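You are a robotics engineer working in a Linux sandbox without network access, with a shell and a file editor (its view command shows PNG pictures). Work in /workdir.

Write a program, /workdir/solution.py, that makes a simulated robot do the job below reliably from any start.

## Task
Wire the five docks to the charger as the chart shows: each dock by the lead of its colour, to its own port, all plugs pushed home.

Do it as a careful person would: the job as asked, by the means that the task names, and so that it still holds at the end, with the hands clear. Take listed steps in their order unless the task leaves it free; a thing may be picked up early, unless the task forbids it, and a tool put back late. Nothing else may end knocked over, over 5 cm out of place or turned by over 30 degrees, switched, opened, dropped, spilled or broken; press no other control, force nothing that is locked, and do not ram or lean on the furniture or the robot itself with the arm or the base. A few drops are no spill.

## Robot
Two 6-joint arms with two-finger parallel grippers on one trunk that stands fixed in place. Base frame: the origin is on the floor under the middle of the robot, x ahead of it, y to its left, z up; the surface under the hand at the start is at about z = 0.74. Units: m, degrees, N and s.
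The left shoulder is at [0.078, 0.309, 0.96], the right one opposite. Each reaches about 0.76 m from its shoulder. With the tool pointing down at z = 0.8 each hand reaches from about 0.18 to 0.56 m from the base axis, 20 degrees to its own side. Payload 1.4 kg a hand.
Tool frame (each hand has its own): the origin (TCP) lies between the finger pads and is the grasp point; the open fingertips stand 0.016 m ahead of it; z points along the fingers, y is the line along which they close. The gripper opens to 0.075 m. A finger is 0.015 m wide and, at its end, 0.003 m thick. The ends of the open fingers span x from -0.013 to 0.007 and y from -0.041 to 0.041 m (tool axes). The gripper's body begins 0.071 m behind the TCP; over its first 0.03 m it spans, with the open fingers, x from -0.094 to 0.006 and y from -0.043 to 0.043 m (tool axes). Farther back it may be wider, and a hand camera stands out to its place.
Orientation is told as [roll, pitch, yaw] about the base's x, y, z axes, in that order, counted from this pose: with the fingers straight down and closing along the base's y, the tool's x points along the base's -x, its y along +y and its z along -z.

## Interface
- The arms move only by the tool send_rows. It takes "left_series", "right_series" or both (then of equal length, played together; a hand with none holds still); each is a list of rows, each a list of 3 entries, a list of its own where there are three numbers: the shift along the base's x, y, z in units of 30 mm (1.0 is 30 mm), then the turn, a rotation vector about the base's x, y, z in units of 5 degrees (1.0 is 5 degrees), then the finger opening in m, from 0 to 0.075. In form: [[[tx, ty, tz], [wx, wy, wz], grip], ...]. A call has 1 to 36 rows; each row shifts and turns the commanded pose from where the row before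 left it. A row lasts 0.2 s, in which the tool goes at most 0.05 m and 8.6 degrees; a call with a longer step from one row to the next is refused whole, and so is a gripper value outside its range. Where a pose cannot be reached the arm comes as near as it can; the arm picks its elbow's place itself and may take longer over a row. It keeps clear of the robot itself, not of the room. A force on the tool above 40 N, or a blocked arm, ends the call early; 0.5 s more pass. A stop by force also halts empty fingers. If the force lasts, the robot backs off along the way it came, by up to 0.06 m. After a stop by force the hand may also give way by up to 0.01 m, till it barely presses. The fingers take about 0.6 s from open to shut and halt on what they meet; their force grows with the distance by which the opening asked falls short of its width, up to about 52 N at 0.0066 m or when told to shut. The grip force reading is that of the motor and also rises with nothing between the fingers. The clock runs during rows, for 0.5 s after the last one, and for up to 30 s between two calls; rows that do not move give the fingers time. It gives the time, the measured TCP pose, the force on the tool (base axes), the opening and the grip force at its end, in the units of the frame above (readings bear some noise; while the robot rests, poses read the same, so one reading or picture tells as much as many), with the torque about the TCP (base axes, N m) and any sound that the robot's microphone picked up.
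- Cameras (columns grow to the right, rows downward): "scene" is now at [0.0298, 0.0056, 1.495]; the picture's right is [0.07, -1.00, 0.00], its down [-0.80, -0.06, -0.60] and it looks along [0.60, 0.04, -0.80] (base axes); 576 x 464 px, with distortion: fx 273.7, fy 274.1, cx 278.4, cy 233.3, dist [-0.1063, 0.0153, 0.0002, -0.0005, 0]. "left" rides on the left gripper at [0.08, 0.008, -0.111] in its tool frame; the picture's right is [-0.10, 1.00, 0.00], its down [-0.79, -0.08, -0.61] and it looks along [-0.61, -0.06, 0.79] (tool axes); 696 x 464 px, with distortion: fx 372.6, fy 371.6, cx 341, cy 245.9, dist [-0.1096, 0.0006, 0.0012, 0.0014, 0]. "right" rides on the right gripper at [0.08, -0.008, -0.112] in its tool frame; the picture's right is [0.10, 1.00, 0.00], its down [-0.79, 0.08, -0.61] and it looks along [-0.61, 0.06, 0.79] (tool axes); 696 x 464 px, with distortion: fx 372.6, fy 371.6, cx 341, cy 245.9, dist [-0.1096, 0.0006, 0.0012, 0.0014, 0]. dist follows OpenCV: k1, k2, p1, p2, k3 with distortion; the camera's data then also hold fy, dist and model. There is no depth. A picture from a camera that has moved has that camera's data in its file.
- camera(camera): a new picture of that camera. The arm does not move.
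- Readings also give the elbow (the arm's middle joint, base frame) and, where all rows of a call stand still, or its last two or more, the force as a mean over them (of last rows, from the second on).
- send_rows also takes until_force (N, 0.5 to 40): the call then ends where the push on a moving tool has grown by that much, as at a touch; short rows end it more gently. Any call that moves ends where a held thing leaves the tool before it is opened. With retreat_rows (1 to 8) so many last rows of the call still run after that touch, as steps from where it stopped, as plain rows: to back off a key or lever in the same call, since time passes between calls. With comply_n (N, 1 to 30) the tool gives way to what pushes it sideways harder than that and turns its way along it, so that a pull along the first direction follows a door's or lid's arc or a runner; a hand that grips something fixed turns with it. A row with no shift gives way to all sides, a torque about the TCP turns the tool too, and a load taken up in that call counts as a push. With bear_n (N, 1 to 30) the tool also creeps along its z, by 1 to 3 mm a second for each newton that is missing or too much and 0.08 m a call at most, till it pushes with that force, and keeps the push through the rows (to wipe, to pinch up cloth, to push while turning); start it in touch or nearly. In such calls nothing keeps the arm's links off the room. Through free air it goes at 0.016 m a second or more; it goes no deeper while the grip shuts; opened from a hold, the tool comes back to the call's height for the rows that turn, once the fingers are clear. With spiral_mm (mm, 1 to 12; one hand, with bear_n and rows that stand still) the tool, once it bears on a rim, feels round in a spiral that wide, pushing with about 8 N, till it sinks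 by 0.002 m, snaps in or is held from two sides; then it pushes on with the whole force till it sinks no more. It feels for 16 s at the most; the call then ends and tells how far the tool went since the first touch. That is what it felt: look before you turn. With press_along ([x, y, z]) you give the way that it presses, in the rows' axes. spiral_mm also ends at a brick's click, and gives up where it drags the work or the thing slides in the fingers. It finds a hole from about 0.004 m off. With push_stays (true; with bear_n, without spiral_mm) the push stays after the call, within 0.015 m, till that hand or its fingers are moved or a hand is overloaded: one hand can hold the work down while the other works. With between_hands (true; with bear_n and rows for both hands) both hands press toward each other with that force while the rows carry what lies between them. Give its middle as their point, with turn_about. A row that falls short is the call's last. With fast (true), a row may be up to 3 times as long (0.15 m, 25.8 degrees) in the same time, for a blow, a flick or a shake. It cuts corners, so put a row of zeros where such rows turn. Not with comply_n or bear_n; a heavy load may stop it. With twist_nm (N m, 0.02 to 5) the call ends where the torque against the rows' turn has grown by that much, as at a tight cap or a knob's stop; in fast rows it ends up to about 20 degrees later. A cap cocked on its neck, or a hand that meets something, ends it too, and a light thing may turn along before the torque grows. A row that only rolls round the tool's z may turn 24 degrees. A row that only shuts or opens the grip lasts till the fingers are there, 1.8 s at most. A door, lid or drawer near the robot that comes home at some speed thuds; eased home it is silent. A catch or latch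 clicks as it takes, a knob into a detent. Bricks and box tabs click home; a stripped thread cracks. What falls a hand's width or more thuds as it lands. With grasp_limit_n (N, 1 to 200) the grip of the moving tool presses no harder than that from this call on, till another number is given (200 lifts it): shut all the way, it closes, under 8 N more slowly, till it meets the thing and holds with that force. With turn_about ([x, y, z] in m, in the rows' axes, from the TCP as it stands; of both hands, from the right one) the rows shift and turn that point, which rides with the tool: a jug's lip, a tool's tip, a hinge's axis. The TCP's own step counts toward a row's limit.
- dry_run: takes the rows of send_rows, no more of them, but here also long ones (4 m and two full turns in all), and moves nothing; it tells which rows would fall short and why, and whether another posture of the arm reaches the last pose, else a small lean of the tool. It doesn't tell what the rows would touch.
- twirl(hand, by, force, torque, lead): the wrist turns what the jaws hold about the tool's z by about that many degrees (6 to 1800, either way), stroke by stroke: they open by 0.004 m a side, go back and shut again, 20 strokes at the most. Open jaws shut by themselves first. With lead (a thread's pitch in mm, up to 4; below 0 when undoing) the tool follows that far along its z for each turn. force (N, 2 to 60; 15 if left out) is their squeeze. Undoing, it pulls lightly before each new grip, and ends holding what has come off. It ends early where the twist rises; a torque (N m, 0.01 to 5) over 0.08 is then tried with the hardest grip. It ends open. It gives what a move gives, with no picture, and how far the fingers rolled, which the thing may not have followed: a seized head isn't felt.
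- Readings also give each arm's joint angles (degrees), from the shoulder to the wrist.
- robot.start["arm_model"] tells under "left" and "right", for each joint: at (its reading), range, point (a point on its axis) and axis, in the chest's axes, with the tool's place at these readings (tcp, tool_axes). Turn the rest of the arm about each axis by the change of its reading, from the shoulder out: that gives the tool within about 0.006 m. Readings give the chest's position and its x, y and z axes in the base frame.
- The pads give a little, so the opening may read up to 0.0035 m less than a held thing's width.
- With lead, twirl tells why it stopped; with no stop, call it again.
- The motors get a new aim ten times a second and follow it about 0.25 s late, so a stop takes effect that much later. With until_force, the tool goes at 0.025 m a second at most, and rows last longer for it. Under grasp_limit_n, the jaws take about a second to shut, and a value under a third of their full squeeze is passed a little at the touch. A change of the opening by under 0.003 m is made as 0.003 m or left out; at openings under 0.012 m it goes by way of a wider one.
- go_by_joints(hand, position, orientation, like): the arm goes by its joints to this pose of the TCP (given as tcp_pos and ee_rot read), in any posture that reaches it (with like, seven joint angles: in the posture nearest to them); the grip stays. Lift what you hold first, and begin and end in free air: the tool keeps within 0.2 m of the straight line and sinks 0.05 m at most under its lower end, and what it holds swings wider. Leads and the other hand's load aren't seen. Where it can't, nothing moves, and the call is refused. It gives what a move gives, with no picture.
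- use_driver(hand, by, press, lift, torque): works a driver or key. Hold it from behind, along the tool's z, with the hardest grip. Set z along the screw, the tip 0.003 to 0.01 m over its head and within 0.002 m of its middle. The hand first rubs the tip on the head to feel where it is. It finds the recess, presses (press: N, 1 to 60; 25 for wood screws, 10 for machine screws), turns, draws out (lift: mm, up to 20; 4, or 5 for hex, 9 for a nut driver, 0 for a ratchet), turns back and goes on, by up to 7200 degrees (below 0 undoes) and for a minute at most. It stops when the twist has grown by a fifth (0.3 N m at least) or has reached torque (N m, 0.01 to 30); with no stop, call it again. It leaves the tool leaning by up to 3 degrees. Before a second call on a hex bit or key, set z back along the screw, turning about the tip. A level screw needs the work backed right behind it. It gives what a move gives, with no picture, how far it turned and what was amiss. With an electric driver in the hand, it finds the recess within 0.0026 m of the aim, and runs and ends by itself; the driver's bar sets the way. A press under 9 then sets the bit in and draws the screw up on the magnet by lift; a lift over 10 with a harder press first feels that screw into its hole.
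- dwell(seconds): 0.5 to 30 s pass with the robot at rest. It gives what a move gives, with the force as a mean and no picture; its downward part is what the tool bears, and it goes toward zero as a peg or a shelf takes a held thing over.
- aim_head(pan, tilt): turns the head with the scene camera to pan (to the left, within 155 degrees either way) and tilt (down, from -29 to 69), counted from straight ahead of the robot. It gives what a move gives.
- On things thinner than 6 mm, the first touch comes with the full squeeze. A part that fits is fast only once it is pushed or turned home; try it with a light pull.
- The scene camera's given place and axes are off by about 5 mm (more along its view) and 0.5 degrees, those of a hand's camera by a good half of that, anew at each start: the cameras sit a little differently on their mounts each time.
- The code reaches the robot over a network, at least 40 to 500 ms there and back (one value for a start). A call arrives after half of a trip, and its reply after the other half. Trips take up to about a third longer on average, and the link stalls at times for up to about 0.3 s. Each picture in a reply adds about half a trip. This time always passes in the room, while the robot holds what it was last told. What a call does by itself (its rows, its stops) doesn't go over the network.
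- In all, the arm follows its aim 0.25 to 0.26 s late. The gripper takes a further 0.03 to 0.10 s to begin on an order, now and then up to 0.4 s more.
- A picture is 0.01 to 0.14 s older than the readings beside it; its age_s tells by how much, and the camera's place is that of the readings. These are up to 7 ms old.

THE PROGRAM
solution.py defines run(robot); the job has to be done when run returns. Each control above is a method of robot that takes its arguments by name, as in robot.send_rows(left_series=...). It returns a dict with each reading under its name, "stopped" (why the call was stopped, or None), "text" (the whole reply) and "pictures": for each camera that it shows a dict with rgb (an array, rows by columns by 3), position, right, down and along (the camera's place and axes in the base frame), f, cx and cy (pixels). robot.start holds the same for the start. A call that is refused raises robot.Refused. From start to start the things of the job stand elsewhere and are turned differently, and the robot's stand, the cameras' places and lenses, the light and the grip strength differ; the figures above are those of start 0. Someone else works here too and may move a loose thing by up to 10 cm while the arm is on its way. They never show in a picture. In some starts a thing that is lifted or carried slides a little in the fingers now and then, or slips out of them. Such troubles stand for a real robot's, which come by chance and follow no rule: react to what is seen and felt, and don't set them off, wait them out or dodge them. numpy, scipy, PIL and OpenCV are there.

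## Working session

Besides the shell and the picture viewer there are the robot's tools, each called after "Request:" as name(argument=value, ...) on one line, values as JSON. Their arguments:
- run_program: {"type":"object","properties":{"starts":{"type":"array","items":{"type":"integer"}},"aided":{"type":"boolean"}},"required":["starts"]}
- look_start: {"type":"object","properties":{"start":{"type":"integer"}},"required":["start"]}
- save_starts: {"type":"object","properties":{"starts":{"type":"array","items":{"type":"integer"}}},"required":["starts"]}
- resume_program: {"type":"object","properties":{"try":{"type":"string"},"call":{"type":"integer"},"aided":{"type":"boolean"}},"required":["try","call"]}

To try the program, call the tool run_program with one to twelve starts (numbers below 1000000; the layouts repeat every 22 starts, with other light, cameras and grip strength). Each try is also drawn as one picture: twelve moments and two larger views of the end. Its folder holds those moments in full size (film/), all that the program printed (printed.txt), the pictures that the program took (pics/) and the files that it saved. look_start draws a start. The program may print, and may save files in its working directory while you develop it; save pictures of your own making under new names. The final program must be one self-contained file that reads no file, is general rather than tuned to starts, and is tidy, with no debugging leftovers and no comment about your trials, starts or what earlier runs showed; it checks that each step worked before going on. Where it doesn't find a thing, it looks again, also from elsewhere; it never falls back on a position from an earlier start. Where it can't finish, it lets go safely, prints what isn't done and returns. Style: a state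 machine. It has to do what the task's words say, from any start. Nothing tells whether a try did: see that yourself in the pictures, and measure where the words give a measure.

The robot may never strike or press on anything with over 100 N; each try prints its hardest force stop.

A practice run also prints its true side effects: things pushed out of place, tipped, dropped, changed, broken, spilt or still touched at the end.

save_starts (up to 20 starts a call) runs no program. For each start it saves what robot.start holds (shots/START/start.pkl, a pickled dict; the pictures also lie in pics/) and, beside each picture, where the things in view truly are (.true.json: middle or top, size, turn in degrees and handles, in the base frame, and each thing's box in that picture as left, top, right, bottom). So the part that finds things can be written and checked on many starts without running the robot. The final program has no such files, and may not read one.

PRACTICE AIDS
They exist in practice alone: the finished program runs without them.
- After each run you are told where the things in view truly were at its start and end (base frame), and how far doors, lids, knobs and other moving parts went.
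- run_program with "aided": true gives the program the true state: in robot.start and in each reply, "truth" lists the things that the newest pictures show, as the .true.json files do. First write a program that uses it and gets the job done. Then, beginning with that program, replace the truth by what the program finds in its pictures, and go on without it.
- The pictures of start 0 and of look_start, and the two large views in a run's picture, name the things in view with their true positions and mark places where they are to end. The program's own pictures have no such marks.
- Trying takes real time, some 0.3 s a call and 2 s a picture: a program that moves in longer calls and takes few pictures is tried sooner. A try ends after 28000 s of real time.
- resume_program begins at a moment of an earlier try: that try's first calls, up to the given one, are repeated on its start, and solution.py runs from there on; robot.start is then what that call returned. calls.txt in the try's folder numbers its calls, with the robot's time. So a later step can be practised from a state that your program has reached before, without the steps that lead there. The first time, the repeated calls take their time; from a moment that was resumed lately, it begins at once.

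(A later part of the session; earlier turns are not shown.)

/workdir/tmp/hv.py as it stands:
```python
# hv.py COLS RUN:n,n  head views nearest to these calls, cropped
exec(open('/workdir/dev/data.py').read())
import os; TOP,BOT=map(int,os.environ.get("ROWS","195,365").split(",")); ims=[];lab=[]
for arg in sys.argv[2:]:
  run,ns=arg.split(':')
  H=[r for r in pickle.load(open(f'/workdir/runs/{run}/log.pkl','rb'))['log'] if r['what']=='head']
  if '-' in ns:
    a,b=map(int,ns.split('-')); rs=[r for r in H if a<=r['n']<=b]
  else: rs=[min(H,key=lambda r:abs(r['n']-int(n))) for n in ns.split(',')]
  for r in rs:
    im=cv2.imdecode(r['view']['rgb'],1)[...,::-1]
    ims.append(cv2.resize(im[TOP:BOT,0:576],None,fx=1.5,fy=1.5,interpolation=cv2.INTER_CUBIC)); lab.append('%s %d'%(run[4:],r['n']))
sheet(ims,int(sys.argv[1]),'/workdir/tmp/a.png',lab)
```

Request:
run_program(starts=[404,413,408,415,416,418,414,409], aided=true)

```text
start 404: the program ran to its end; ended at 1224 s after 556 calls; force stops 1, the hardest at 57 N; side effects: none; picture: runs/083_start404/film.png
truly, at the start (base frame, m): blue lead middle [0.406, 0.112, 0.742]; blue flat plug middle [0.403, 0.358, 0.745], turned 1.0 degrees; blue small plug middle [0.409, -0.135, 0.745], turned -179.0 degrees; green lead middle [0.32, 0.006, 0.742]; green flat plug middle [0.265, 0.243, 0.745], turned 23.0 degrees; green small plug middle [0.35, -0.235, 0.745], turned -172.0 degrees; pink lead middle [0.462, 0.104, 0.742]; pink flat plug middle [0.465, 0.35, 0.745], turned -1.0 degrees; pink small plug middle [0.459, -0.142, 0.745], turned 179.0 degrees; yellow lead middle [0.319, 0.126, 0.743]; yellow flat plug middle [0.3, 0.368, 0.745], turned 11.0 degrees; yellow small plug middle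 [0.324, -0.118, 0.745], turned -180.0 degrees; red lead middle [0.362, 0.105, 0.742]; red flat plug middle [0.364, 0.351, 0.745], turned 0.0 degrees; red small plug middle [0.361, -0.14, 0.745], turned 180.0 degrees; cordless flosser middle [0.483, 0.44, 0.881], turned -90.0 degrees
truly, at the end (base frame, m): blue lead middle [0.376, 0.342, 0.757]; blue flat plug middle [0.501, 0.181, 0.774], turned -90.0 degrees; blue small plug middle [0.421, 0.53, 0.774], turned -89.0 degrees; green lead middle [0.352, 0.332, 0.755]; green flat plug middle [0.501, 0.217, 0.774], turned -90.0 degrees; green small plug middle [0.419, 0.44, 0.774], turned -91.0 degrees; pink lead middle [0.382, 0.017, 0.753]; pink flat plug middle [0.501, 0.109, 0.774], turned -90.0 degrees; pink small plug middle [0.501, -0.1, 0.774], turned -90.0 degrees; yellow lead middle [0.39, -0.041, 0.759]; yellow flat plug middle [0.501, 0.145, 0.773], turned -90.0 degrees; yellow small plug middle [0.421, -0.24, 0.774], turned -90.0 degrees; red lead middle [0.401, -0.123, 0.761]; red flat plug middle [0.501, 0.073, 0.774], turned -89.0 degrees; red small plug middle [0.42, -0.329, 0.774], turned -91.0 degrees; cordless toothbrush middle [0.483, 0.53, 0.883], turned -90.0 degrees
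chart: the blue lead joins dock 1 and port 2, from the left
chart: the green lead joins dock 2 and port 1, from the left
chart: the pink lead joins dock 3 and port 4, from the left
chart: the red lead joins dock 5 and port 5, from the left
chart: the yellow lead joins dock 4 and port 3, from the left
the red lead's dock plug is home
the pink lead's dock plug is home
grasp: something is in the fingers' way at the red lead's charger plug
the yellow lead's dock plug is home
the red lead's charger plug is home
the pink lead's charger plug is home
grasp: the fingers closed to 0.0179 m on the yellow lead's charger plug
the yellow lead's charger plug is home
the blue lead's dock plug is home
the blue lead's charger plug is home
the green lead's dock plug is home
take_next: the left arm stopped: stopped in row 23 (left hand): the force on the tool passed its limit at 57 N (the readings are from after the stop); the commanded pose is now the measured one
the green lead's charger plug is home

start 413: the program ran to its end; ended at 938 s after 384 calls; force stops 0; side effects: none; picture: runs/083_start413/film.png
truly, at the start (base frame, m): blue lead middle [0.39, -0.038, 0.745]; blue flat plug middle [0.496, 0.161, 0.745], turned -39.0 degrees; blue small plug middle [0.395, -0.272, 0.745], turned -170.0 degrees; green lead middle [0.298, -0.006, 0.742]; green flat plug middle [0.293, 0.24, 0.745], turned 1.0 degrees; green small plug middle [0.303, -0.25, 0.745], turned -179.0 degrees; pink lead middle [0.429, 0.06, 0.742]; pink flat plug middle [0.422, 0.305, 0.745], turned 2.0 degrees; pink small plug middle [0.44, -0.186, 0.745], turned -178.0 degrees; yellow lead middle [0.33, 0.118, 0.742]; yellow flat plug middle [0.327, 0.364, 0.745], turned 1.0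 degrees; yellow small plug middle [0.333, -0.128, 0.745], turned -179.0 degrees; red lead middle [0.365, 0.089, 0.742]; red flat plug middle [0.362, 0.335, 0.745], turned 1.0 degrees; red small plug middle [0.368, -0.156, 0.745], turned -179.0 degrees; cordless flosser middle [0.483, 0.39, 0.881], turned -90.0 degrees
truly, at the end (base frame, m): blue lead middle [0.276, 0.381, 0.743]; blue flat plug middle [0.361, 0.595, 0.745], turned -45.0 degrees; blue small plug middle [0.29, 0.141, 0.745], turned -167.0 degrees; green lead middle [0.286, 0.45, 0.742]; green flat plug middle [0.315, 0.685, 0.745], turned -17.0 degrees; green small plug middle [0.29, 0.21, 0.745], turned 178.0 degrees; pink lead middle [0.378, -0.049, 0.763]; pink flat plug middle [0.501, 0.059, 0.774], turned -90.0 degrees; pink small plug middle [0.501, -0.15, 0.774], turned -90.0 degrees; yellow lead middle [0.322, -0.105, 0.748]; yellow flat plug middle [0.326, 0.137, 0.745], turned -8.0 degrees; yellow small plug middle [0.421, -0.29, 0.774], turned -91.0 degrees; red lead middle [0.325, -0.195, 0.749]; red flat plug middle [0.333, 0.047, 0.745], turned -7.0 degrees; red small plug middle [0.42, -0.379, 0.774], turned -91.0 degrees; cordless toothbrush middle [0.483, 0.48, 0.883], turned -90.0 degrees
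chart: the blue lead joins dock 1 and port 2, from the left
chart: the green lead joins dock 2 and port 1, from the left
chart: the pink lead joins dock 3 and port 4, from the left
chart: the red lead joins dock 5 and port 5, from the left
chart: the yellow lead joins dock 4 and port 3, from the left
the yellow lead's dock plug is home
the pink lead's dock plug is home
the pink lead's dock plug is in, to be looked at
the pink lead's dock plug is in, to be looked at
the red lead's dock plug is home
the pink lead's charger plug is home

start 408: the program ran to its end; ended at 2522 s after 1017 calls; force stops 1, the hardest at 40 N; side effects: none; picture: runs/083_start408/film.png
truly, at the start (base frame, m): blue lead middle [0.388, 0.178, 0.742]; blue flat plug middle [0.376, 0.424, 0.745], turned 3.0 degrees; blue small plug middle [0.4, -0.068, 0.745], turned -177.0 degrees; green lead middle [0.29, 0.14, 0.742]; green flat plug middle [0.281, 0.386, 0.745], turned 2.0 degrees; green small plug middle [0.298, -0.105, 0.745], turned -178.0 degrees; pink lead middle [0.45, 0.103, 0.742]; pink flat plug middle [0.445, 0.349, 0.745], turned 1.0 degrees; pink small plug middle [0.454, -0.143, 0.745], turned -179.0 degrees; yellow lead middle [0.333, 0.181, 0.742]; yellow flat plug middle [0.33, 0.427, 0.745], turned 1.0 degrees; yellow small plug middle [0.338, -0.066, 0.745], turned -179.0 degrees; red lead middle [0.371, 0.011, 0.742]; red flat plug middle [0.358, 0.257, 0.745], turned 3.0 degrees; red small plug middle [0.382, -0.234, 0.745], turned -177.0 degrees; cordless flosser middle [0.483, 0.44, 0.881], turned -90.0 degrees
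truly, at the end (base frame, m): blue lead middle [0.394, 0.338, 0.752]; blue flat plug middle [0.501, 0.181, 0.773], turned 90.0 degrees; blue small plug middle [0.421, 0.53, 0.774], turned -90.0 degrees; green lead middle [0.345, 0.309, 0.758]; green flat plug middle [0.501, 0.217, 0.773], turned -90.0 degrees; green small plug middle [0.42, 0.44, 0.774], turned -90.0 degrees; pink lead middle [0.334, -0.071, 0.752]; pink flat plug middle [0.321, -0.177, 0.75], turned -12.0 degrees; pink small plug middle [0.501, -0.1, 0.774], turned -90.0 degrees; yellow lead middle [0.388, -0.036, 0.765]; yellow flat plug middle [0.5, 0.146, 0.774], turned -91.0 degrees; yellow small plug middle [0.42, -0.239, 0.774], turned -92.0 degrees; red lead middle [0.402, -0.123, 0.757]; red flat plug middle [0.501, 0.073, 0.774], turned -88.0 degrees; red small plug middle [0.42, -0.329, 0.774], turned -93.0 degrees; cordless toothbrush middle [0.483, 0.53, 0.883], turned -90.0 degrees
chart: the blue lead joins dock 1 and port 2, from the left
chart: the green lead joins dock 2 and port 1, from the left
chart: the pink lead joins dock 3 and port 4, from the left
chart: the red lead joins dock 5 and port 5, from the left
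chart: the yellow lead joins dock 4 and port 3, from the left
the red lead's dock plug is home
the pink lead's dock plug is home
the pink lead's dock plug is in, to be looked at
the red lead's charger plug is home
the yellow lead's dock plug is home
the yellow lead's charger plug is home
grasp: the fingers closed to 0.0 m on the pink lead's charger plug
grasp: the fingers closed to 0.0187 m on the pink lead's charger plug
the blue lead's dock plug is home
the blue lead's charger plug is home
the green lead's dock plug is home
the green lead's charger plug is home
grasp: the fingers closed to 0.01 m on the pink lead's charger plug
grasp: the pink lead's charger plug does not lie where it was seen
grasp: something is in the fingers' way at the pink lead's charger plug
grasp: the fingers closed to 0.0097 m on the pink lead's charger plug
set_aside: the right arm stopped: stopped in row 7 (right hand): the force on the tool passed its limit at 40 N (the readings are from after the stop); the commanded pose is now the measured one
not done: the pink lead's charger plug

start 415: the program ran to its end; ended at 964 s after 390 calls; force stops 0; side effects: charge blue lead b on the floor; picture: runs/083_start415/film.png
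truly, at the start (base frame, m): blue lead middle [0.427, 0.0, 0.744]; blue flat plug middle [0.435, 0.243, 0.745], turned -10.0 degrees; blue small plug middle [0.445, -0.245, 0.745], turned -175.0 degrees; green lead middle [0.335, -0.087, 0.742]; green flat plug middle [0.335, 0.159, 0.745], turned 0.0 degrees; green small plug middle [0.335, -0.331, 0.745], turned -180.0 degrees; pink lead middle [0.53, -0.045, 0.742]; pink flat plug middle [0.54, 0.2, 0.745], turned -2.0 degrees; pink small plug middle [0.519, -0.291, 0.745], turned 178.0 degrees; yellow lead middle [0.404, 0.081, 0.742]; yellow flat plug middle [0.416, 0.326, 0.745], turned -3.0 degrees; yellow small plug middle [0.393, -0.165, 0.745], turned 177.0 degrees; red lead middle [0.447, -0.068, 0.745]; red flat plug middle [0.415, 0.174, 0.748], turned 5.0 degrees; red small plug middle [0.467, -0.307, 0.745], turned 175.0 degrees; cordless flosser middle [0.533, 0.29, 0.881], turned -90.0 degrees
truly, at the end (base frame, m): blue lead middle [0.233, 0.36, 0.014]; blue small plug middle [0.317, 0.59, 0.005], turned 157.0 degrees; green lead middle [0.333, 0.332, 0.742]; green flat plug middle [0.355, 0.569, 0.745], turned -15.0 degrees; green small plug middle [0.339, 0.092, 0.745], turned 180.0 degrees; pink lead middle [0.431, -0.132, 0.754]; pink flat plug middle [0.551, -0.041, 0.774], turned -90.0 degrees; pink small plug middle [0.551, -0.25, 0.774], turned -90.0 degrees; yellow lead middle [0.368, -0.204, 0.748]; yellow flat plug middle [0.356, 0.039, 0.745], turned -2.0 degrees; yellow small plug middle [0.471, -0.39, 0.774], turned -90.0 degrees; red lead middle [0.454, -0.274, 0.76]; red flat plug middle [0.551, -0.077, 0.774], turned -90.0 degrees; red small plug middle [0.47, -0.479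, 0.774], turned -91.0 degrees; cordless nail buffer middle [0.533, -0.48, 0.861], turned -90.0 degrees; cordless foot file middle [0.533, -0.39, 0.86], turned -90.0 degrees
chart: the blue lead joins dock 1 and port 2, from the left
chart: the green lead joins dock 2 and port 1, from the left
chart: the pink lead joins dock 3 and port 4, from the left
chart: the red lead joins dock 5 and port 5, from the left
chart: the yellow lead joins dock 4 and port 3, from the left
the red lead's dock plug is home
the red lead's dock plug is in, to be looked at
the yellow lead's dock plug is home
the pink lead's dock plug is home
tug: no piece of the cord of the blue lead's charger plug can be taken
tug: no piece of the cord of the blue lead's charger plug can be taken
tug: no piece of the cord of the blue lead's charger plug can be taken
tug: no piece of the cord of the blue lead's charger plug can be taken
the pink lead's charger plug is home
the red lead's charger plug is home

start 416: the program ran to its end; ended at 772 s after 329 calls; force stops 0; side effects: none; picture: runs/083_start416/film.png
truly, at the start (base frame, m): blue lead middle [0.433, 0.131, 0.742]; blue flat plug middle [0.426, 0.377, 0.745], turned 2.0 degrees; blue small plug middle [0.44, -0.115, 0.745], turned -178.0 degrees; green lead middle [0.336, 0.055, 0.743]; green flat plug middle [0.328, 0.301, 0.746], turned 2.0 degrees; green small plug middle [0.336, -0.19, 0.745], turned 178.0 degrees; pink lead middle [0.516, 0.023, 0.742]; pink flat plug middle [0.57, 0.263, 0.745], turned -13.0 degrees; pink small plug middle [0.462, -0.217, 0.745], turned 167.0 degrees; yellow lead middle [0.373, 0.047, 0.742]; yellow flat plug middle [0.383, 0.29, 0.745], turned 5.0 degrees; yellow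 small plug middle [0.369, -0.198, 0.745], turned 178.0 degrees; red lead middle [0.359, 0.143, 0.743]; red flat plug middle [0.328, 0.385, 0.745], turned 8.0 degrees; red small plug middle [0.4, -0.097, 0.745], turned -168.0 degrees; cordless flosser middle [0.533, 0.39, 0.881], turned -90.0 degrees
truly, at the end (base frame, m): blue lead middle [0.37, 0.394, 0.744]; blue flat plug middle [0.42, 0.605, 0.745], turned -50.0 degrees; blue small plug middle [0.421, 0.16, 0.745], turned -163.0 degrees; green lead middle [0.347, 0.451, 0.742]; green flat plug middle [0.37, 0.685, 0.745], turned -18.0 degrees; green small plug middle [0.36, 0.211, 0.745], turned 179.0 degrees; pink lead middle [0.479, 0.025, 0.748]; pink flat plug middle [0.563, 0.242, 0.745], turned -28.0 degrees; pink small plug middle [0.551, -0.15, 0.774], turned -90.0 degrees; yellow lead middle [0.442, -0.09, 0.755]; yellow flat plug middle [0.551, 0.095, 0.774], turned -90.0 degrees; yellow small plug middle [0.47, -0.289, 0.774], turned -91.0 degrees; red lead middle [0.388, -0.185, 0.749]; red flat plug middle [0.385, 0.059, 0.745], turned 1.0 degrees; red small plug middle [0.47, -0.379, 0.774], turned -91.0 degrees; cordless toothbrush middle [0.533, 0.48, 0.883], turned -90.0 degrees
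chart: the blue lead joins dock 1 and port 2, from the left
chart: the green lead joins dock 2 and port 1, from the left
chart: the pink lead joins dock 3 and port 4, from the left
chart: the red lead joins dock 5 and port 5, from the left
chart: the yellow lead joins dock 4 and port 3, from the left
the red lead's dock plug is home
the yellow lead's dock plug is home
the yellow lead's dock plug is in, to be looked at
the pink lead's dock plug is home
grasp: something is in the fingers' way at the yellow lead's charger plug
the yellow lead's charger plug is home

start 418: the program ran to its end; ended at 625 s after 256 calls; force stops 0; side effects: none; picture: runs/083_start418/film.png
truly, at the start (base frame, m): blue lead middle [0.449, -0.026, 0.743]; blue flat plug middle [0.45, 0.218, 0.745], turned -1.0 degrees; blue small plug middle [0.456, -0.27, 0.746], turned -178.0 degrees; green lead middle [0.451, -0.186, 0.744]; green flat plug middle [0.519, 0.048, 0.746], turned -17.0 degrees; green small plug middle [0.393, -0.422, 0.745], turned 166.0 degrees; pink lead middle [0.514, -0.037, 0.742]; pink flat plug middle [0.516, 0.209, 0.745], turned 0.0 degrees; pink small plug middle [0.511, -0.283, 0.745], turned 180.0 degrees; yellow lead middle [0.332, -0.012, 0.742]; yellow flat plug middle [0.344, 0.234, 0.745], turned -3.0 degrees; yellow small plug middle [0.32, -0.258, 0.745], turned 177.0 degrees; red lead middle [0.389, -0.079, 0.742]; red flat plug middle [0.402, 0.167, 0.745], turned -3.0 degrees; red small plug middle [0.377, -0.323, 0.745], turned 177.0 degrees; cordless toothbrush middle [0.533, 0.38, 0.883], turned -90.0 degrees
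truly, at the end (base frame, m): blue lead middle [0.348, 0.302, 0.743]; blue flat plug middle [0.414, 0.512, 0.746], turned -51.0 degrees; blue small plug middle [0.389, 0.065, 0.745], turned -163.0 degrees; green lead middle [0.392, 0.299, 0.742]; green flat plug middle [0.359, 0.541, 0.745], turned 14.0 degrees; green small plug middle [0.413, 0.056, 0.745], turned -175.0 degrees; pink lead middle [0.482, -0.064, 0.748]; pink flat plug middle [0.516, 0.175, 0.745], turned -3.0 degrees; pink small plug middle [0.551, -0.25, 0.774], turned -90.0 degrees; yellow lead middle [0.336, -0.228, 0.749]; yellow flat plug middle [0.327, 0.005, 0.745], turned -9.0 degrees; yellow small plug middle [0.471, -0.39, 0.774], turned -90.0 degrees; red lead middle [0.454, -0.275, 0.76]; red flat plug middle [0.551, -0.077, 0.773], turned -90.0 degrees; red small plug middle [0.47, -0.48, 0.774], turned -91.0 degrees; cordless nail buffer middle [0.533, -0.48, 0.861], turned -90.0 degrees
chart: the blue lead joins dock 1 and port 2, from the left
chart: the green lead joins dock 2 and port 1, from the left
chart: the pink lead joins dock 3 and port 4, from the left
chart: the red lead joins dock 5 and port 5, from the left
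chart: the yellow lead joins dock 4 and port 3, from the left
the red lead's dock plug is home
the red lead's dock plug is in, to be looked at
the yellow lead's dock plug is home
the pink lead's dock plug is home
the red lead's charger plug is home

start 414: the program ran to its end; ended at 1069 s after 481 calls; force stops 0; side effects: charge green lead a on the floor; charge green lead b on the floor; picture: runs/083_start414/film.png
truly, at the start (base frame, m): blue lead middle [0.429, 0.109, 0.742]; blue flat plug middle [0.426, 0.355, 0.745], turned 1.0 degrees; blue small plug middle [0.431, -0.138, 0.745], turned -179.0 degrees; green lead middle [0.395, -0.074, 0.746]; green flat plug middle [0.332, 0.157, 0.745], turned 13.0 degrees; green small plug middle [0.433, -0.307, 0.745], turned 176.0 degrees; pink lead middle [0.523, 0.04, 0.742]; pink flat plug middle [0.506, 0.285, 0.745], turned 4.0 degrees; pink small plug middle [0.541, -0.206, 0.745], turned -171.0 degrees; yellow lead middle [0.374, 0.125, 0.744]; yellow flat plug middle [0.368, 0.371, 0.745], turned -1.0 degrees; yellow small plug middle [0.375, -0.121, 0.75], turned -180.0 degrees; red lead middle [0.379, 0.021, 0.743]; red flat plug middle [0.413, 0.257, 0.745], turned -16.0 degrees; red small plug middle [0.362, -0.218, 0.745], turned 173.0 degrees; cordless nail buffer middle [0.533, -0.38, 0.861], turned -90.0 degrees
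truly, at the end (base frame, m): blue lead middle [0.361, 0.375, 0.742]; blue flat plug middle [0.418, 0.597, 0.745], turned -38.0 degrees; blue small plug middle [0.393, 0.136, 0.745], turned -166.0 degrees; green lead middle [0.171, -0.41, 0.004]; green flat plug middle [0.328, -0.597, 0.005], turned 28.0 degrees; pink lead middle [0.431, -0.035, 0.754]; pink flat plug middle [0.551, 0.06, 0.773], turned -90.0 degrees; pink small plug middle [0.551, -0.15, 0.774], turned -90.0 degrees; yellow lead middle [0.443, -0.09, 0.758]; yellow flat plug middle [0.551, 0.095, 0.774], turned -90.0 degrees; yellow small plug middle [0.471, -0.29, 0.774], turned -90.0 degrees; red lead middle [0.403, -0.187, 0.749]; red flat plug middle [0.428, 0.056, 0.745], turned -6.0 degrees; red small plug middle [0.47, -0.38, 0.774], turned -91.0 degrees; cordless toothbrush middle [0.533, 0.48, 0.883], turned -90.0 degrees; cordless flosser middle [0.533, 0.39, 0.881], turned -90.0 degrees
chart: the blue lead joins dock 1 and port 2, from the left
chart: the green lead joins dock 2 and port 1, from the left
chart: the pink lead joins dock 3 and port 4, from the left
chart: the red lead joins dock 5 and port 5, from the left
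chart: the yellow lead joins dock 4 and port 3, from the left
the red lead's dock plug is home
the yellow lead's dock plug is home
the red lead's dock plug is in, to be looked at
the yellow lead's dock plug is in, to be looked at
the pink lead's dock plug is home
tug: no piece of the cord of the green lead's charger plug can be taken
tug: no piece of the cord of the green lead's charger plug can be taken
tug: no piece of the cord of the green lead's charger plug can be taken
tug: no piece of the cord of the green lead's charger plug can be taken
the pink lead's charger plug is home
the yellow lead's charger plug is home

start 409: the program ran to its end; ended at 583 s after 270 calls; force stops 0; side effects: none; picture: runs/083_start409/film.png
truly, at the start (base frame, m): blue lead middle [0.357, 0.033, 0.742]; blue flat plug middle [0.377, 0.277, 0.745], turned -4.0 degrees; blue small plug middle [0.349, -0.212, 0.745], turned 177.0 degrees; green lead middle [0.289, -0.055, 0.742]; green flat plug middle [0.28, 0.19, 0.745], turned 2.0 degrees; green small plug middle [0.298, -0.3, 0.745], turned -178.0 degrees; pink lead middle [0.485, -0.056, 0.742]; pink flat plug middle [0.482, 0.19, 0.745], turned 1.0 degrees; pink small plug middle [0.487, -0.302, 0.745], turned -179.0 degrees; yellow lead middle [0.331, -0.075, 0.743]; yellow flat plug middle [0.332, 0.17, 0.745], turned 0.0 degrees; yellow small plug middle [0.343, -0.319, 0.745], turned -172.0 degrees; red lead middle [0.334, -0.119, 0.744]; red flat plug middle [0.368, 0.123, 0.745], turned -4.0 degrees; red small plug middle [0.306, -0.362, 0.745], turned 176.0 degrees; cordless foot file middle [0.483, -0.39, 0.86], turned -90.0 degrees
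truly, at the end (base frame, m): blue lead middle [0.336, 0.255, 0.742]; blue flat plug middle [0.36, 0.499, 0.745], turned -8.0 degrees; blue small plug middle [0.36, 0.013, 0.745], turned -158.0 degrees; green lead middle [0.29, 0.334, 0.742]; green flat plug middle [0.318, 0.572, 0.745], turned -17.0 degrees; green small plug middle [0.297, 0.092, 0.745], turned -178.0 degrees; pink lead middle [0.435, -0.071, 0.748]; pink flat plug middle [0.482, 0.164, 0.745], turned -7.0 degrees; pink small plug middle [0.501, -0.25, 0.774], turned -90.0 degrees; yellow lead middle [0.392, -0.19, 0.755]; yellow flat plug middle [0.501, -0.005, 0.774], turned -90.0 degrees; yellow small plug middle [0.421, -0.39, 0.774], turned -91.0 degrees; red lead middle [0.399, -0.273, 0.767]; red flat plug middle [0.501, -0.077, 0.774], turned -90.0 degrees; red small plug middle [0.419, -0.479, 0.774], turned -93.0 degrees; cordless nail buffer middle [0.483, -0.48, 0.861], turned -90.0 degrees
chart: the blue lead joins dock 1 and port 2, from the left
chart: the green lead joins dock 2 and port 1, from the left
chart: the pink lead joins dock 3 and port 4, from the left
chart: the red lead joins dock 5 and port 5, from the left
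chart: the yellow lead joins dock 4 and port 3, from the left
the red lead's dock plug is home
the yellow lead's dock plug is home
the yellow lead's dock plug is in, to be looked at
the pink lead's dock plug is home
the red lead's charger plug is home
the yellow lead's charger plug is home
```

```bash
cd /workdir && for s in 408 415 414 404; do echo "== $s"; python3 dev/brief.py 083_start$s | grep -a -A2 "THROW\|unplug" | cut -c1-220 | head -14; done; python3 dev/brief.py 083_start408 | grep -a "^Pf" | cut -c1-200
```

```text
== 408
Ps #111 at [0.447 -0.131] yaw -47 w 12.2 ttilt -8 h17 grip right 43 NOSEDOWN -7 low 0.06 0.0121 align#123 [-0.3 1.2] [-0.6 3.1] [-1.8 -4.3] [-0 -0.4] push *snap THROW Pf
Pf #142 at [0.444 0.321] yaw 78 w 16.3 land [1.1 0.2 -0.2] fixed THROWN (array([0.208, 0.047, 0.77]), np.float64(2.404655422539922))
Ys #156 at [0.338 -0.069] yaw -88 w 12.4 PINNED
Gf #158 at [0.286 0.387] yaw 92 w 16.0 grip left 0 stage [0.33 0.6] 60 tow low 0.01 0.0162
--
Pf #294 notseen x4 true [0.218, -0.084, 0.513] search#303 notseen x6 true [0.218, -0.084, 0.513] unplug#317 *pop hoist#326 HIGH [0.42 -0.3 1.29] yaw 59 align#330 [-0.1 -0.3] push *snap inspect#339 Rs 0.02 0.6 Ps 0.02 0.7
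Pf #345 notseen x4 true [0.393, -0.305, 0.749] search#354 tug#354 piece [0.27 -0.142] right 0 to [0.315 -0.24]
Ys #366 at [0.34 -0.069] yaw -87 w 12.4 PINNED
== 415
Rs #63 at [0.468 -0.307] yaw -95 w 11.9 grip right 43 low 0.02 0.0119 align#73 [-0.6 0.3] [-0.1 1] push *snap THROW Rf
Rf #86 at [0.42 -0.069] yaw 66 w 16.6 ttilt -3 h13 FLANKED PINNED land [-1.4 0.2 1.6] fixed THROWN (array([0.243 , -0.1783, 0.77]), np.float64(0.6231413556187281))
Rf #101 notseen x2 true [0.269, -0.467, 0.433] search#105 unplug#105 *pop hoist#113 HIGH [0.48 -0.18 1.28] yaw -45 align#117 [-2.6 3.2] [0.7 0.4] push *snap inspect#129 Rs 0.02 0.6 
Ys #133 at [0.393 -0.163] yaw -92 w 12.3 grip right 0 stage [0.405 -0.18] -30 low 0.01 0.0119
Ys #145 at [0.4 -0.186] yaw -42 w 12.5 ttilt -2 grip right 43 low 0.02 0.0119 align#155 [0.3 0] push STOP r12 r the arm was blocked *snap
== 414
Ys #109 at [0.412 -0.201] yaw -56 w 12.3 ttilt -1 grip right 43 low 0.04 0.0121 align#119 [0.1 -0.4] push *snap THROW Yf
Yf #129 at [0.377 0.136] yaw 92 w 16.1 *thud, thud, thud THROWN (array([0.243 , -0.1384, 0.77]), np.float64(0.5532818284474936))
Rf #142 notseen x2 true [0.27, -0.361, 0.433] search#146 unplug#146 *pop hoist#154 HIGH [0.5 -0.06 1.28] yaw -30 align#158 [-0.4 0.8] [-0.8 3.7] [0.2 0.8] [-0.5 0.5] push *snap inspect#176 Rs 0.02 0.5 Ys 0.02 0.8 
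Yf #180 notseen x2 true [0.266, -0.251, 0.445] search#184 unplug#184 *pop hoist#192 HIGH [0.48 -0.03 1.28] yaw -30 align#196 [-0 0.1] push *snap inspect#205 Rs 0.02 0.7 Ys 0.02 0.4 
Ps #209 at [0.541 -0.205] yaw -80 w 12.8 grip right 28 roll18 stage [0.45 -0.21] -45 low 0.01 0.0121
Ps #221 at [0.452 -0.206] yaw -45 w 12.5 grip right 43 low 0.03 0.0121 align#231 [-0.1 -0.7] push *snap
== 404
Gs #457 at [0.308 0.102] yaw -98 w 12.2 grip left 43 low 0.05 0.0122 align#467 [0.1 2] [1 -0.3] push *snap THROW Gf
Gf #480 at [0.331 0.609] yaw 20 w 16.2 STOP r23 l 57 N recover#489
Gf #496 at [0.315 0.148] yaw -100 w 16.1 tug#498 piece [0.295 0.216] left 0 to [0.315 0.3]
Pf #142 at [0.444 0.321] yaw 78 w 16.3 land [1.1 0.2 -0.2] fixed THROWN (array([0.208, 0.047, 0.77]), np.float64(2.404655422539922))
Pf #294 notseen x4 true [0.218, -0.084, 0.513] search#303 notseen x6 true [0.218, -0.084, 0.513] unplug#317 *pop hoist#326 HIGH [0.42 -0.3 1.29] yaw 59 align#330 [-0.1 -0.3] push *snap inspect#339 Rs 
Pf #345 notseen x4 true [0.393, -0.305, 0.749] search#354 tug#354 piece [0.27 -0.142] right 0 to [0.315 -0.24]
Pf #368 notseen x4 true [0.395, -0.291, 0.75] search#377
Pf #380 at [0.404 -0.294] yaw 24 w 11.5 ttilt -4 h22 grip right 28 roll-18 stage [0.375 -0.18] -75 tip1 ROLL on its side 75 low 0.03 0.01
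Pf #392 at [0.354 -0.241] yaw -20 w 12.1 ttilt 5 h21 grip right 28 stage [0.42 -0.15] -75 tip1 ROLL on its side 90 low 0.03 0.01
Pf #406 at [0.426 -0.143] yaw -14 w 13.3 h20 grip left 28 stage [0.375 -0.12] -105 tip1 land [-3.1 -3.1 0.4] fixed ROLL on its side -60 low 0.06 0.0102
Pf #420 at [0.401 -0.117] yaw -46 w 9.7 h20 PINNED
Pf #516 at [0.444 -0.12] yaw -31 w 12.1 h20 PINNED
Pf #561 at [0.444 -0.12] yaw -31 w 12.1 h20 PINNED
Pf #563 at [0.443 -0.12] yaw -31 w 12.3 h20 PINNED grip left 28 stage [0.435 -0.09] -90 tip1 land [1.3 -1.7 -0.6] fixed ROLL on its side -60 low 0.11 0.01
Pf #576 notseen x1 true [0.414, -0.094, 0.753] at [0.42 -0.094] yaw -101 w 12.3 ttilt -17 h32 FLANKED PINNED
Pf #580 notseen x1 true [0.414, -0.094, 0.753] at [0.419 -0.098] yaw -104 w 11.7 ttilt -17 h32 FLANKED PINNED grip right 28 flip stage [0.315 0] -135 tip-1 !! SETBACK the fingers closed to 0.0 m on Pf
Pf #594 at [0.429 -0.094] yaw -105 w 9.5 ttilt -21 h33 PINNED tug#596 piece [0.364 0.005] left 0 to [0.345 0.09] land [4 2.3 0.4] fixed
Pf #611 notseen x1 true [0.42, -0.09, 0.752] at [0.424 -0.094] yaw -89 w 10.8 ttilt -9 h26 PINNED
Pf #615 notseen x1 true [0.42, -0.09, 0.752] at [0.423 -0.094] yaw -89 w 10.7 ttilt -9 h26 PINNED grip right 15 flip stage [0.3 -0.3] -150 tip-1 !! SETBACK the fingers closed to 0.0187 m on Pf low 0.0
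Pf #629 at [0.428 -0.082] yaw -81 w 9.1 ttilt -9 h26 COVERED FLANKED PINNED tug#631 piece [0.359 -0.073] left 0 to [0.33 0.03]
Pf #645 at [0.385 0.003] yaw -92 w 10.7 h20 FLANKED PINNED
Pf #647 at [0.384 0.003] yaw -93 w 10.6 h20 FLANKED PINNED grip right 28 flip stage [0.315 0] -135 tip-1 ROLL on its side -60 low 0.09 0.0102
Pf #660 at [0.349 -0.005] yaw -118 w 11.7 h19 COVERED FLANKED PINNED
Pf #807 at [0.35 -0.017] yaw -135 w 10.1 h19 PINNED
Pf #977 at [0.381 -0.187] yaw -110 w 15.8 h19 FLANKED PINNED grip right 0 flip stage [0.315 -0.18] 165 tip-1 ROLL on its side -75 low 0.09 0.0102 STOP r7 r 40 N !! SETBACK the right arm stopped: r7 r 
```

```bash
cd /workdir && ls runs/079_start700; for d in runs/0[5-7]*; do [ -f $d/printed.txt ] && echo "$(basename $d) $(grep -a 'not done\|all five' $d/printed.txt | tail -1)"; done > tmp/res.txt; cut -c1-3 tmp/res.txt | uniq -c | tr '\n' ';'; echo; grep -av "all five" tmp/res.txt | grep -a "not done"; python3 dev/brief.py 083_start415 200 300 | cut -c1-200; ROWS=190,400 python3 tmp/hv.py 2 083_start415:86,101,133,165,240,260
```

```text
calls.txt
film.png
printed.txt
solution.py
      1 050;      1 051;     12 052;      1 053;      1 054;      1 055;      1 056;      1 057;      1 058;      1 059;     12 060;     12 061;     12 067;      1 068;      1 069;      1 070;      1 071;     12 072;      1 073;      1 074;     12 075;      1 076;     12 077;     12 078;     12 079;
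061_start308 not done: all the wiring
067_start464 not done: the pink lead's charger plug
072_start427 not done: the green lead's charger plug, the green lead's dock plug, the yellow lead's charger plug
072_start527 not done: the blue lead's charger plug, the blue lead's dock plug, the green lead's charger plug, the green lead's dock plug
075_start527 not done: the blue lead's charger plug
079_start700 not done: the red lead's charger plug, the red lead's dock plug

Gf #203 at [0.337 0.159] yaw 90 w 16.0 grip left 0 stage [0.36 0.57] 75 tow low 0.01 0.0162 *thud, thud
Bf #217 notseen x4 true [0.142, 0.135, 0.051] search#226 notseen x6 true [0.142, 0.135, 0.051] tug#239 !! SETBACK no piece of the cord of Bf can be taken recover#248
Bf #250 notseen x4 true [0.142, 0.135, 0.051] search#259 tug#259 !! SETBACK no piece of the cord of Bf can be taken recover#269
Bf #271 notseen x4 true [0.142, 0.135, 0.051] search#280 notseen x6 true [0.142, 0.135, 0.051] tug#293 !! SETBACK no piece of the cord of Bf can be taken
```

View /workdir/tmp/a.png

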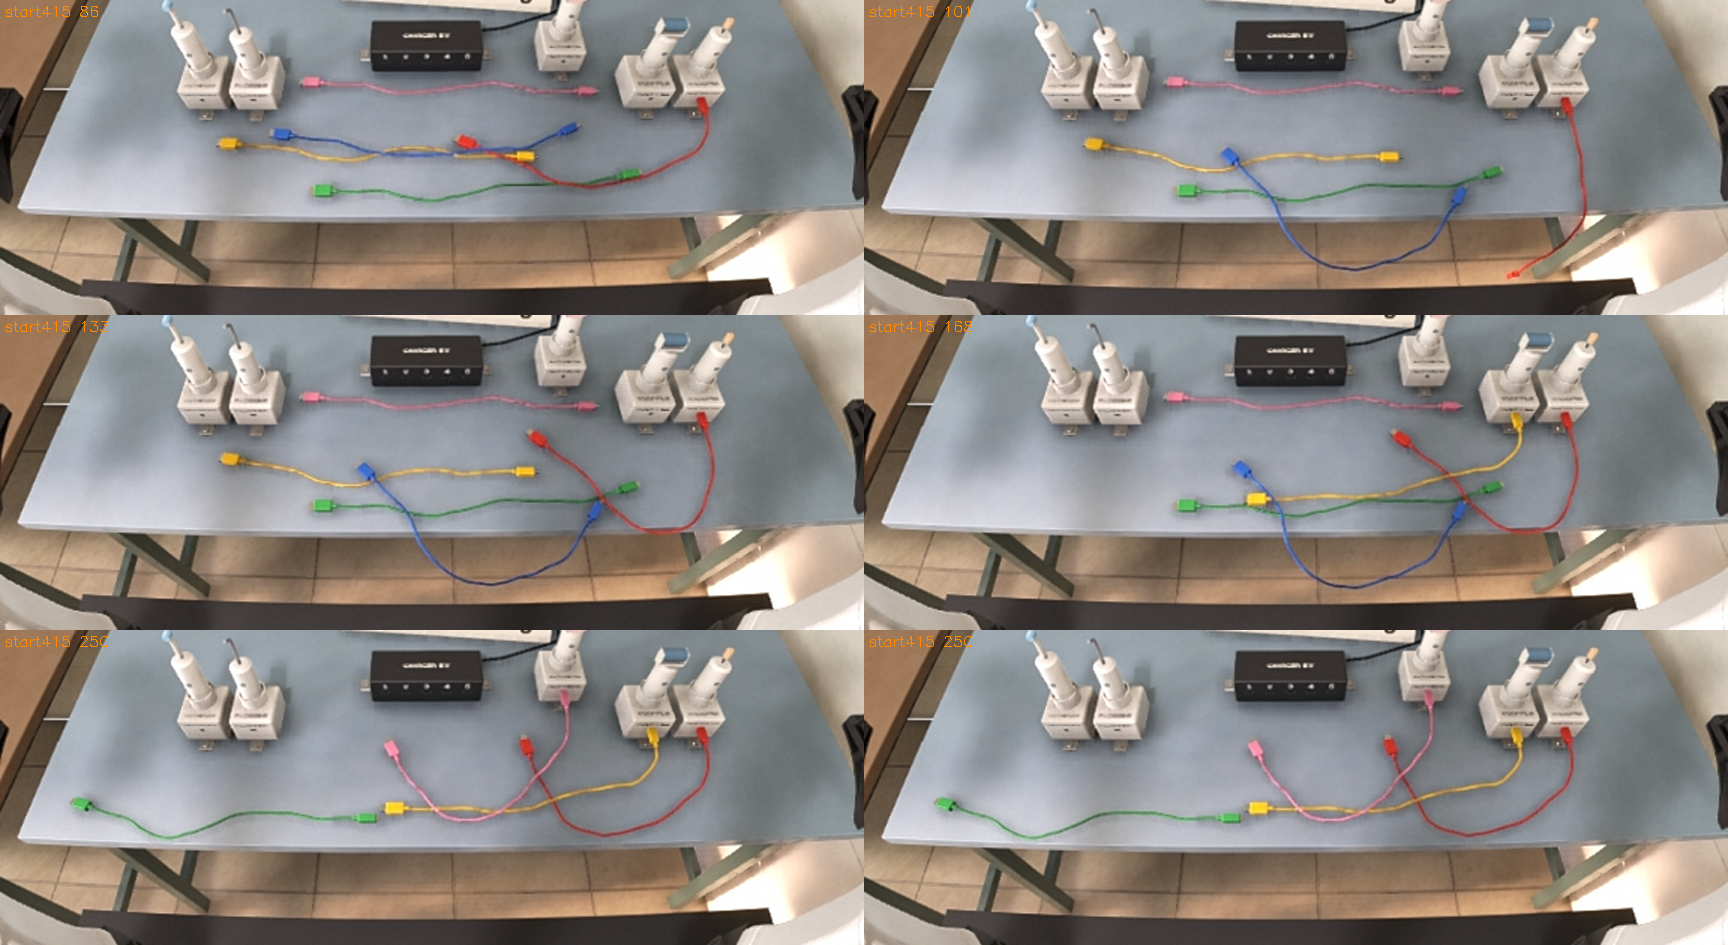

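```bash
cd /workdir && ls -lt dev | head -30; cat dev/dbg.py | head -120; ls runs | grep -E '^0(6[2-9]|7[0-6])' | grep -v "^067\|^072\|^075"
```

```text
total 264
-rw-r--r-- 1 agent agent 7225 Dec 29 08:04 hooks.py
-rw-r--r-- 1 agent agent 1595 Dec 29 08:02 brief.py
-rw-r--r-- 1 agent agent 1545 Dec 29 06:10 x13.py
-rw-r--r-- 1 agent agent  680 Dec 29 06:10 x3.py
-rw-r--r-- 1 agent agent   72 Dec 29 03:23 case.py
-rw-r--r-- 1 agent agent  159 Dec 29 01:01 x12.py
-rw-r--r-- 1 agent agent  314 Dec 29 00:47 peek.py
-rw-r--r-- 1 agent agent  414 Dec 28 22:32 x11.py
-rw-r--r-- 1 agent agent  498 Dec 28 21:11 mkcase.py
-rw-r--r-- 1 agent agent  706 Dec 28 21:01 x10.py
-rw-r--r-- 1 agent agent 2209 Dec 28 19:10 data.py
-rw-r--r-- 1 agent agent 2253 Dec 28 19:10 resume.py
-rw-r--r-- 1 agent agent 1193 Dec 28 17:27 x9.py
-rw-r--r-- 1 agent agent 1775 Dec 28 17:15 x4.py
-rw-r--r-- 1 agent agent 2325 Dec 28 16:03 x2.py
-rw-r--r-- 1 agent agent  534 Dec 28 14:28 survey_only.py
-rw-r--r-- 1 agent agent 1001 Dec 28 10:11 x1.py
-rw-r--r-- 1 agent agent  679 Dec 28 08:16 sheet.py
-rw-r--r-- 1 agent agent 1023 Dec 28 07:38 cheat.py
-rw-r--r-- 1 agent agent  263 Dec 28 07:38 ed.py
-rw-r--r-- 1 agent agent 1665 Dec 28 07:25 dbg.py
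-rw-r--r-- 1 agent agent 1577 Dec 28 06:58 z2.py
-rw-r--r-- 1 agent agent 2050 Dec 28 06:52 z1.py
-rw-r--r-- 1 agent agent 3009 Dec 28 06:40 y5.py
-rw-r--r-- 1 agent agent 2558 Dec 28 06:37 y4.py
-rw-r--r-- 1 agent agent 3172 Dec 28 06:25 y3.py
-rw-r--r-- 1 agent agent 1831 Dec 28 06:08 y2.py
-rw-r--r-- 1 agent agent 1360 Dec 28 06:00 y1.py
-rw-r--r-- 1 agent agent 1887 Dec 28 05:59 a13.py

import pickle, copy
np.set_printoptions(precision=4,suppress=True,linewidth=220)
def say(*a): print(*a,file=open('say.txt','a'))
class Rec:
    """robot wrapper: counts calls, keeps truth"""
    def __init__(s,robot): s.r=robot; s.start=robot.start; s.Refused=robot.Refused; s.n=0; s.clock=0; s.truth={}; s.log=[]; s.pics=[]
    def __getattr__(s,name):
        f=getattr(s.r,name)
        def g(**k):
            r=f(**k); s.n+=1; s.clock=r.get('clock',s.clock)
            for t in r.get('truth') or []: s.truth[t['name']]=t
            if r.get('stopped'): say('STOP',r['stopped'])
            if r.get('heard'): say('HEARD',r['heard'])
            return r
        return g
def tr(robot,name):
    t=robot.truth.get(name)
    if t: say('   truth',name,t['centre'],t['yaw'],t['tilt'])
    return t
def go(A,p,R,tag='go',**k):
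    p=np.array(p,float); A.move((p,R),**k); rep(A,p,R,tag)
def rep(A,p,R,tag):
    pp,RR=A.pose; say(tag,A.side,'#%d'%A.robot.n,p,'err',((pp-p)*1e3).round(1),(spin_between(RR,R)/DEG).round(1),'F',A.reply[A.side+'_contact_force'],'w',A.width)
def T(y,p,r=0): return tool_axes(y*DEG,p*DEG,r*DEG)
CAL0={'left': [-0.000715, -0.013241, 0.008592, -0.010227, 0.003539, -0.018569, 0.003173, -0.001595, 0.000231, -0.004638, -0.014363, -0.000589, 0.004551, 0.001162, 0.001274, 0.00384, 0.001396, 0.000524, 0.0, 0.001745, 0.0, -0.0, 0.001242, 0.000614, 0.005619, 0.000425, 0.0], 'right': [-0.001831, -0.015819, -0.002902, 0.088681, -0.005294, 0.072135, 0.028257, -0.003252, -0.004753, -3e-05, -0.010557, -0.000781, -9.1e-05, 0.002093, 0.001332, 0.00384, 0.001396, 0.000524, 0.0, 0.001745, 0.0, 0.0, 0.001738, 0.003448, 0.007808, -0.000311, 0.0]}
068_start427
069_start427
070_start427
071_start427
073_start427
074_start427
076_start527
```

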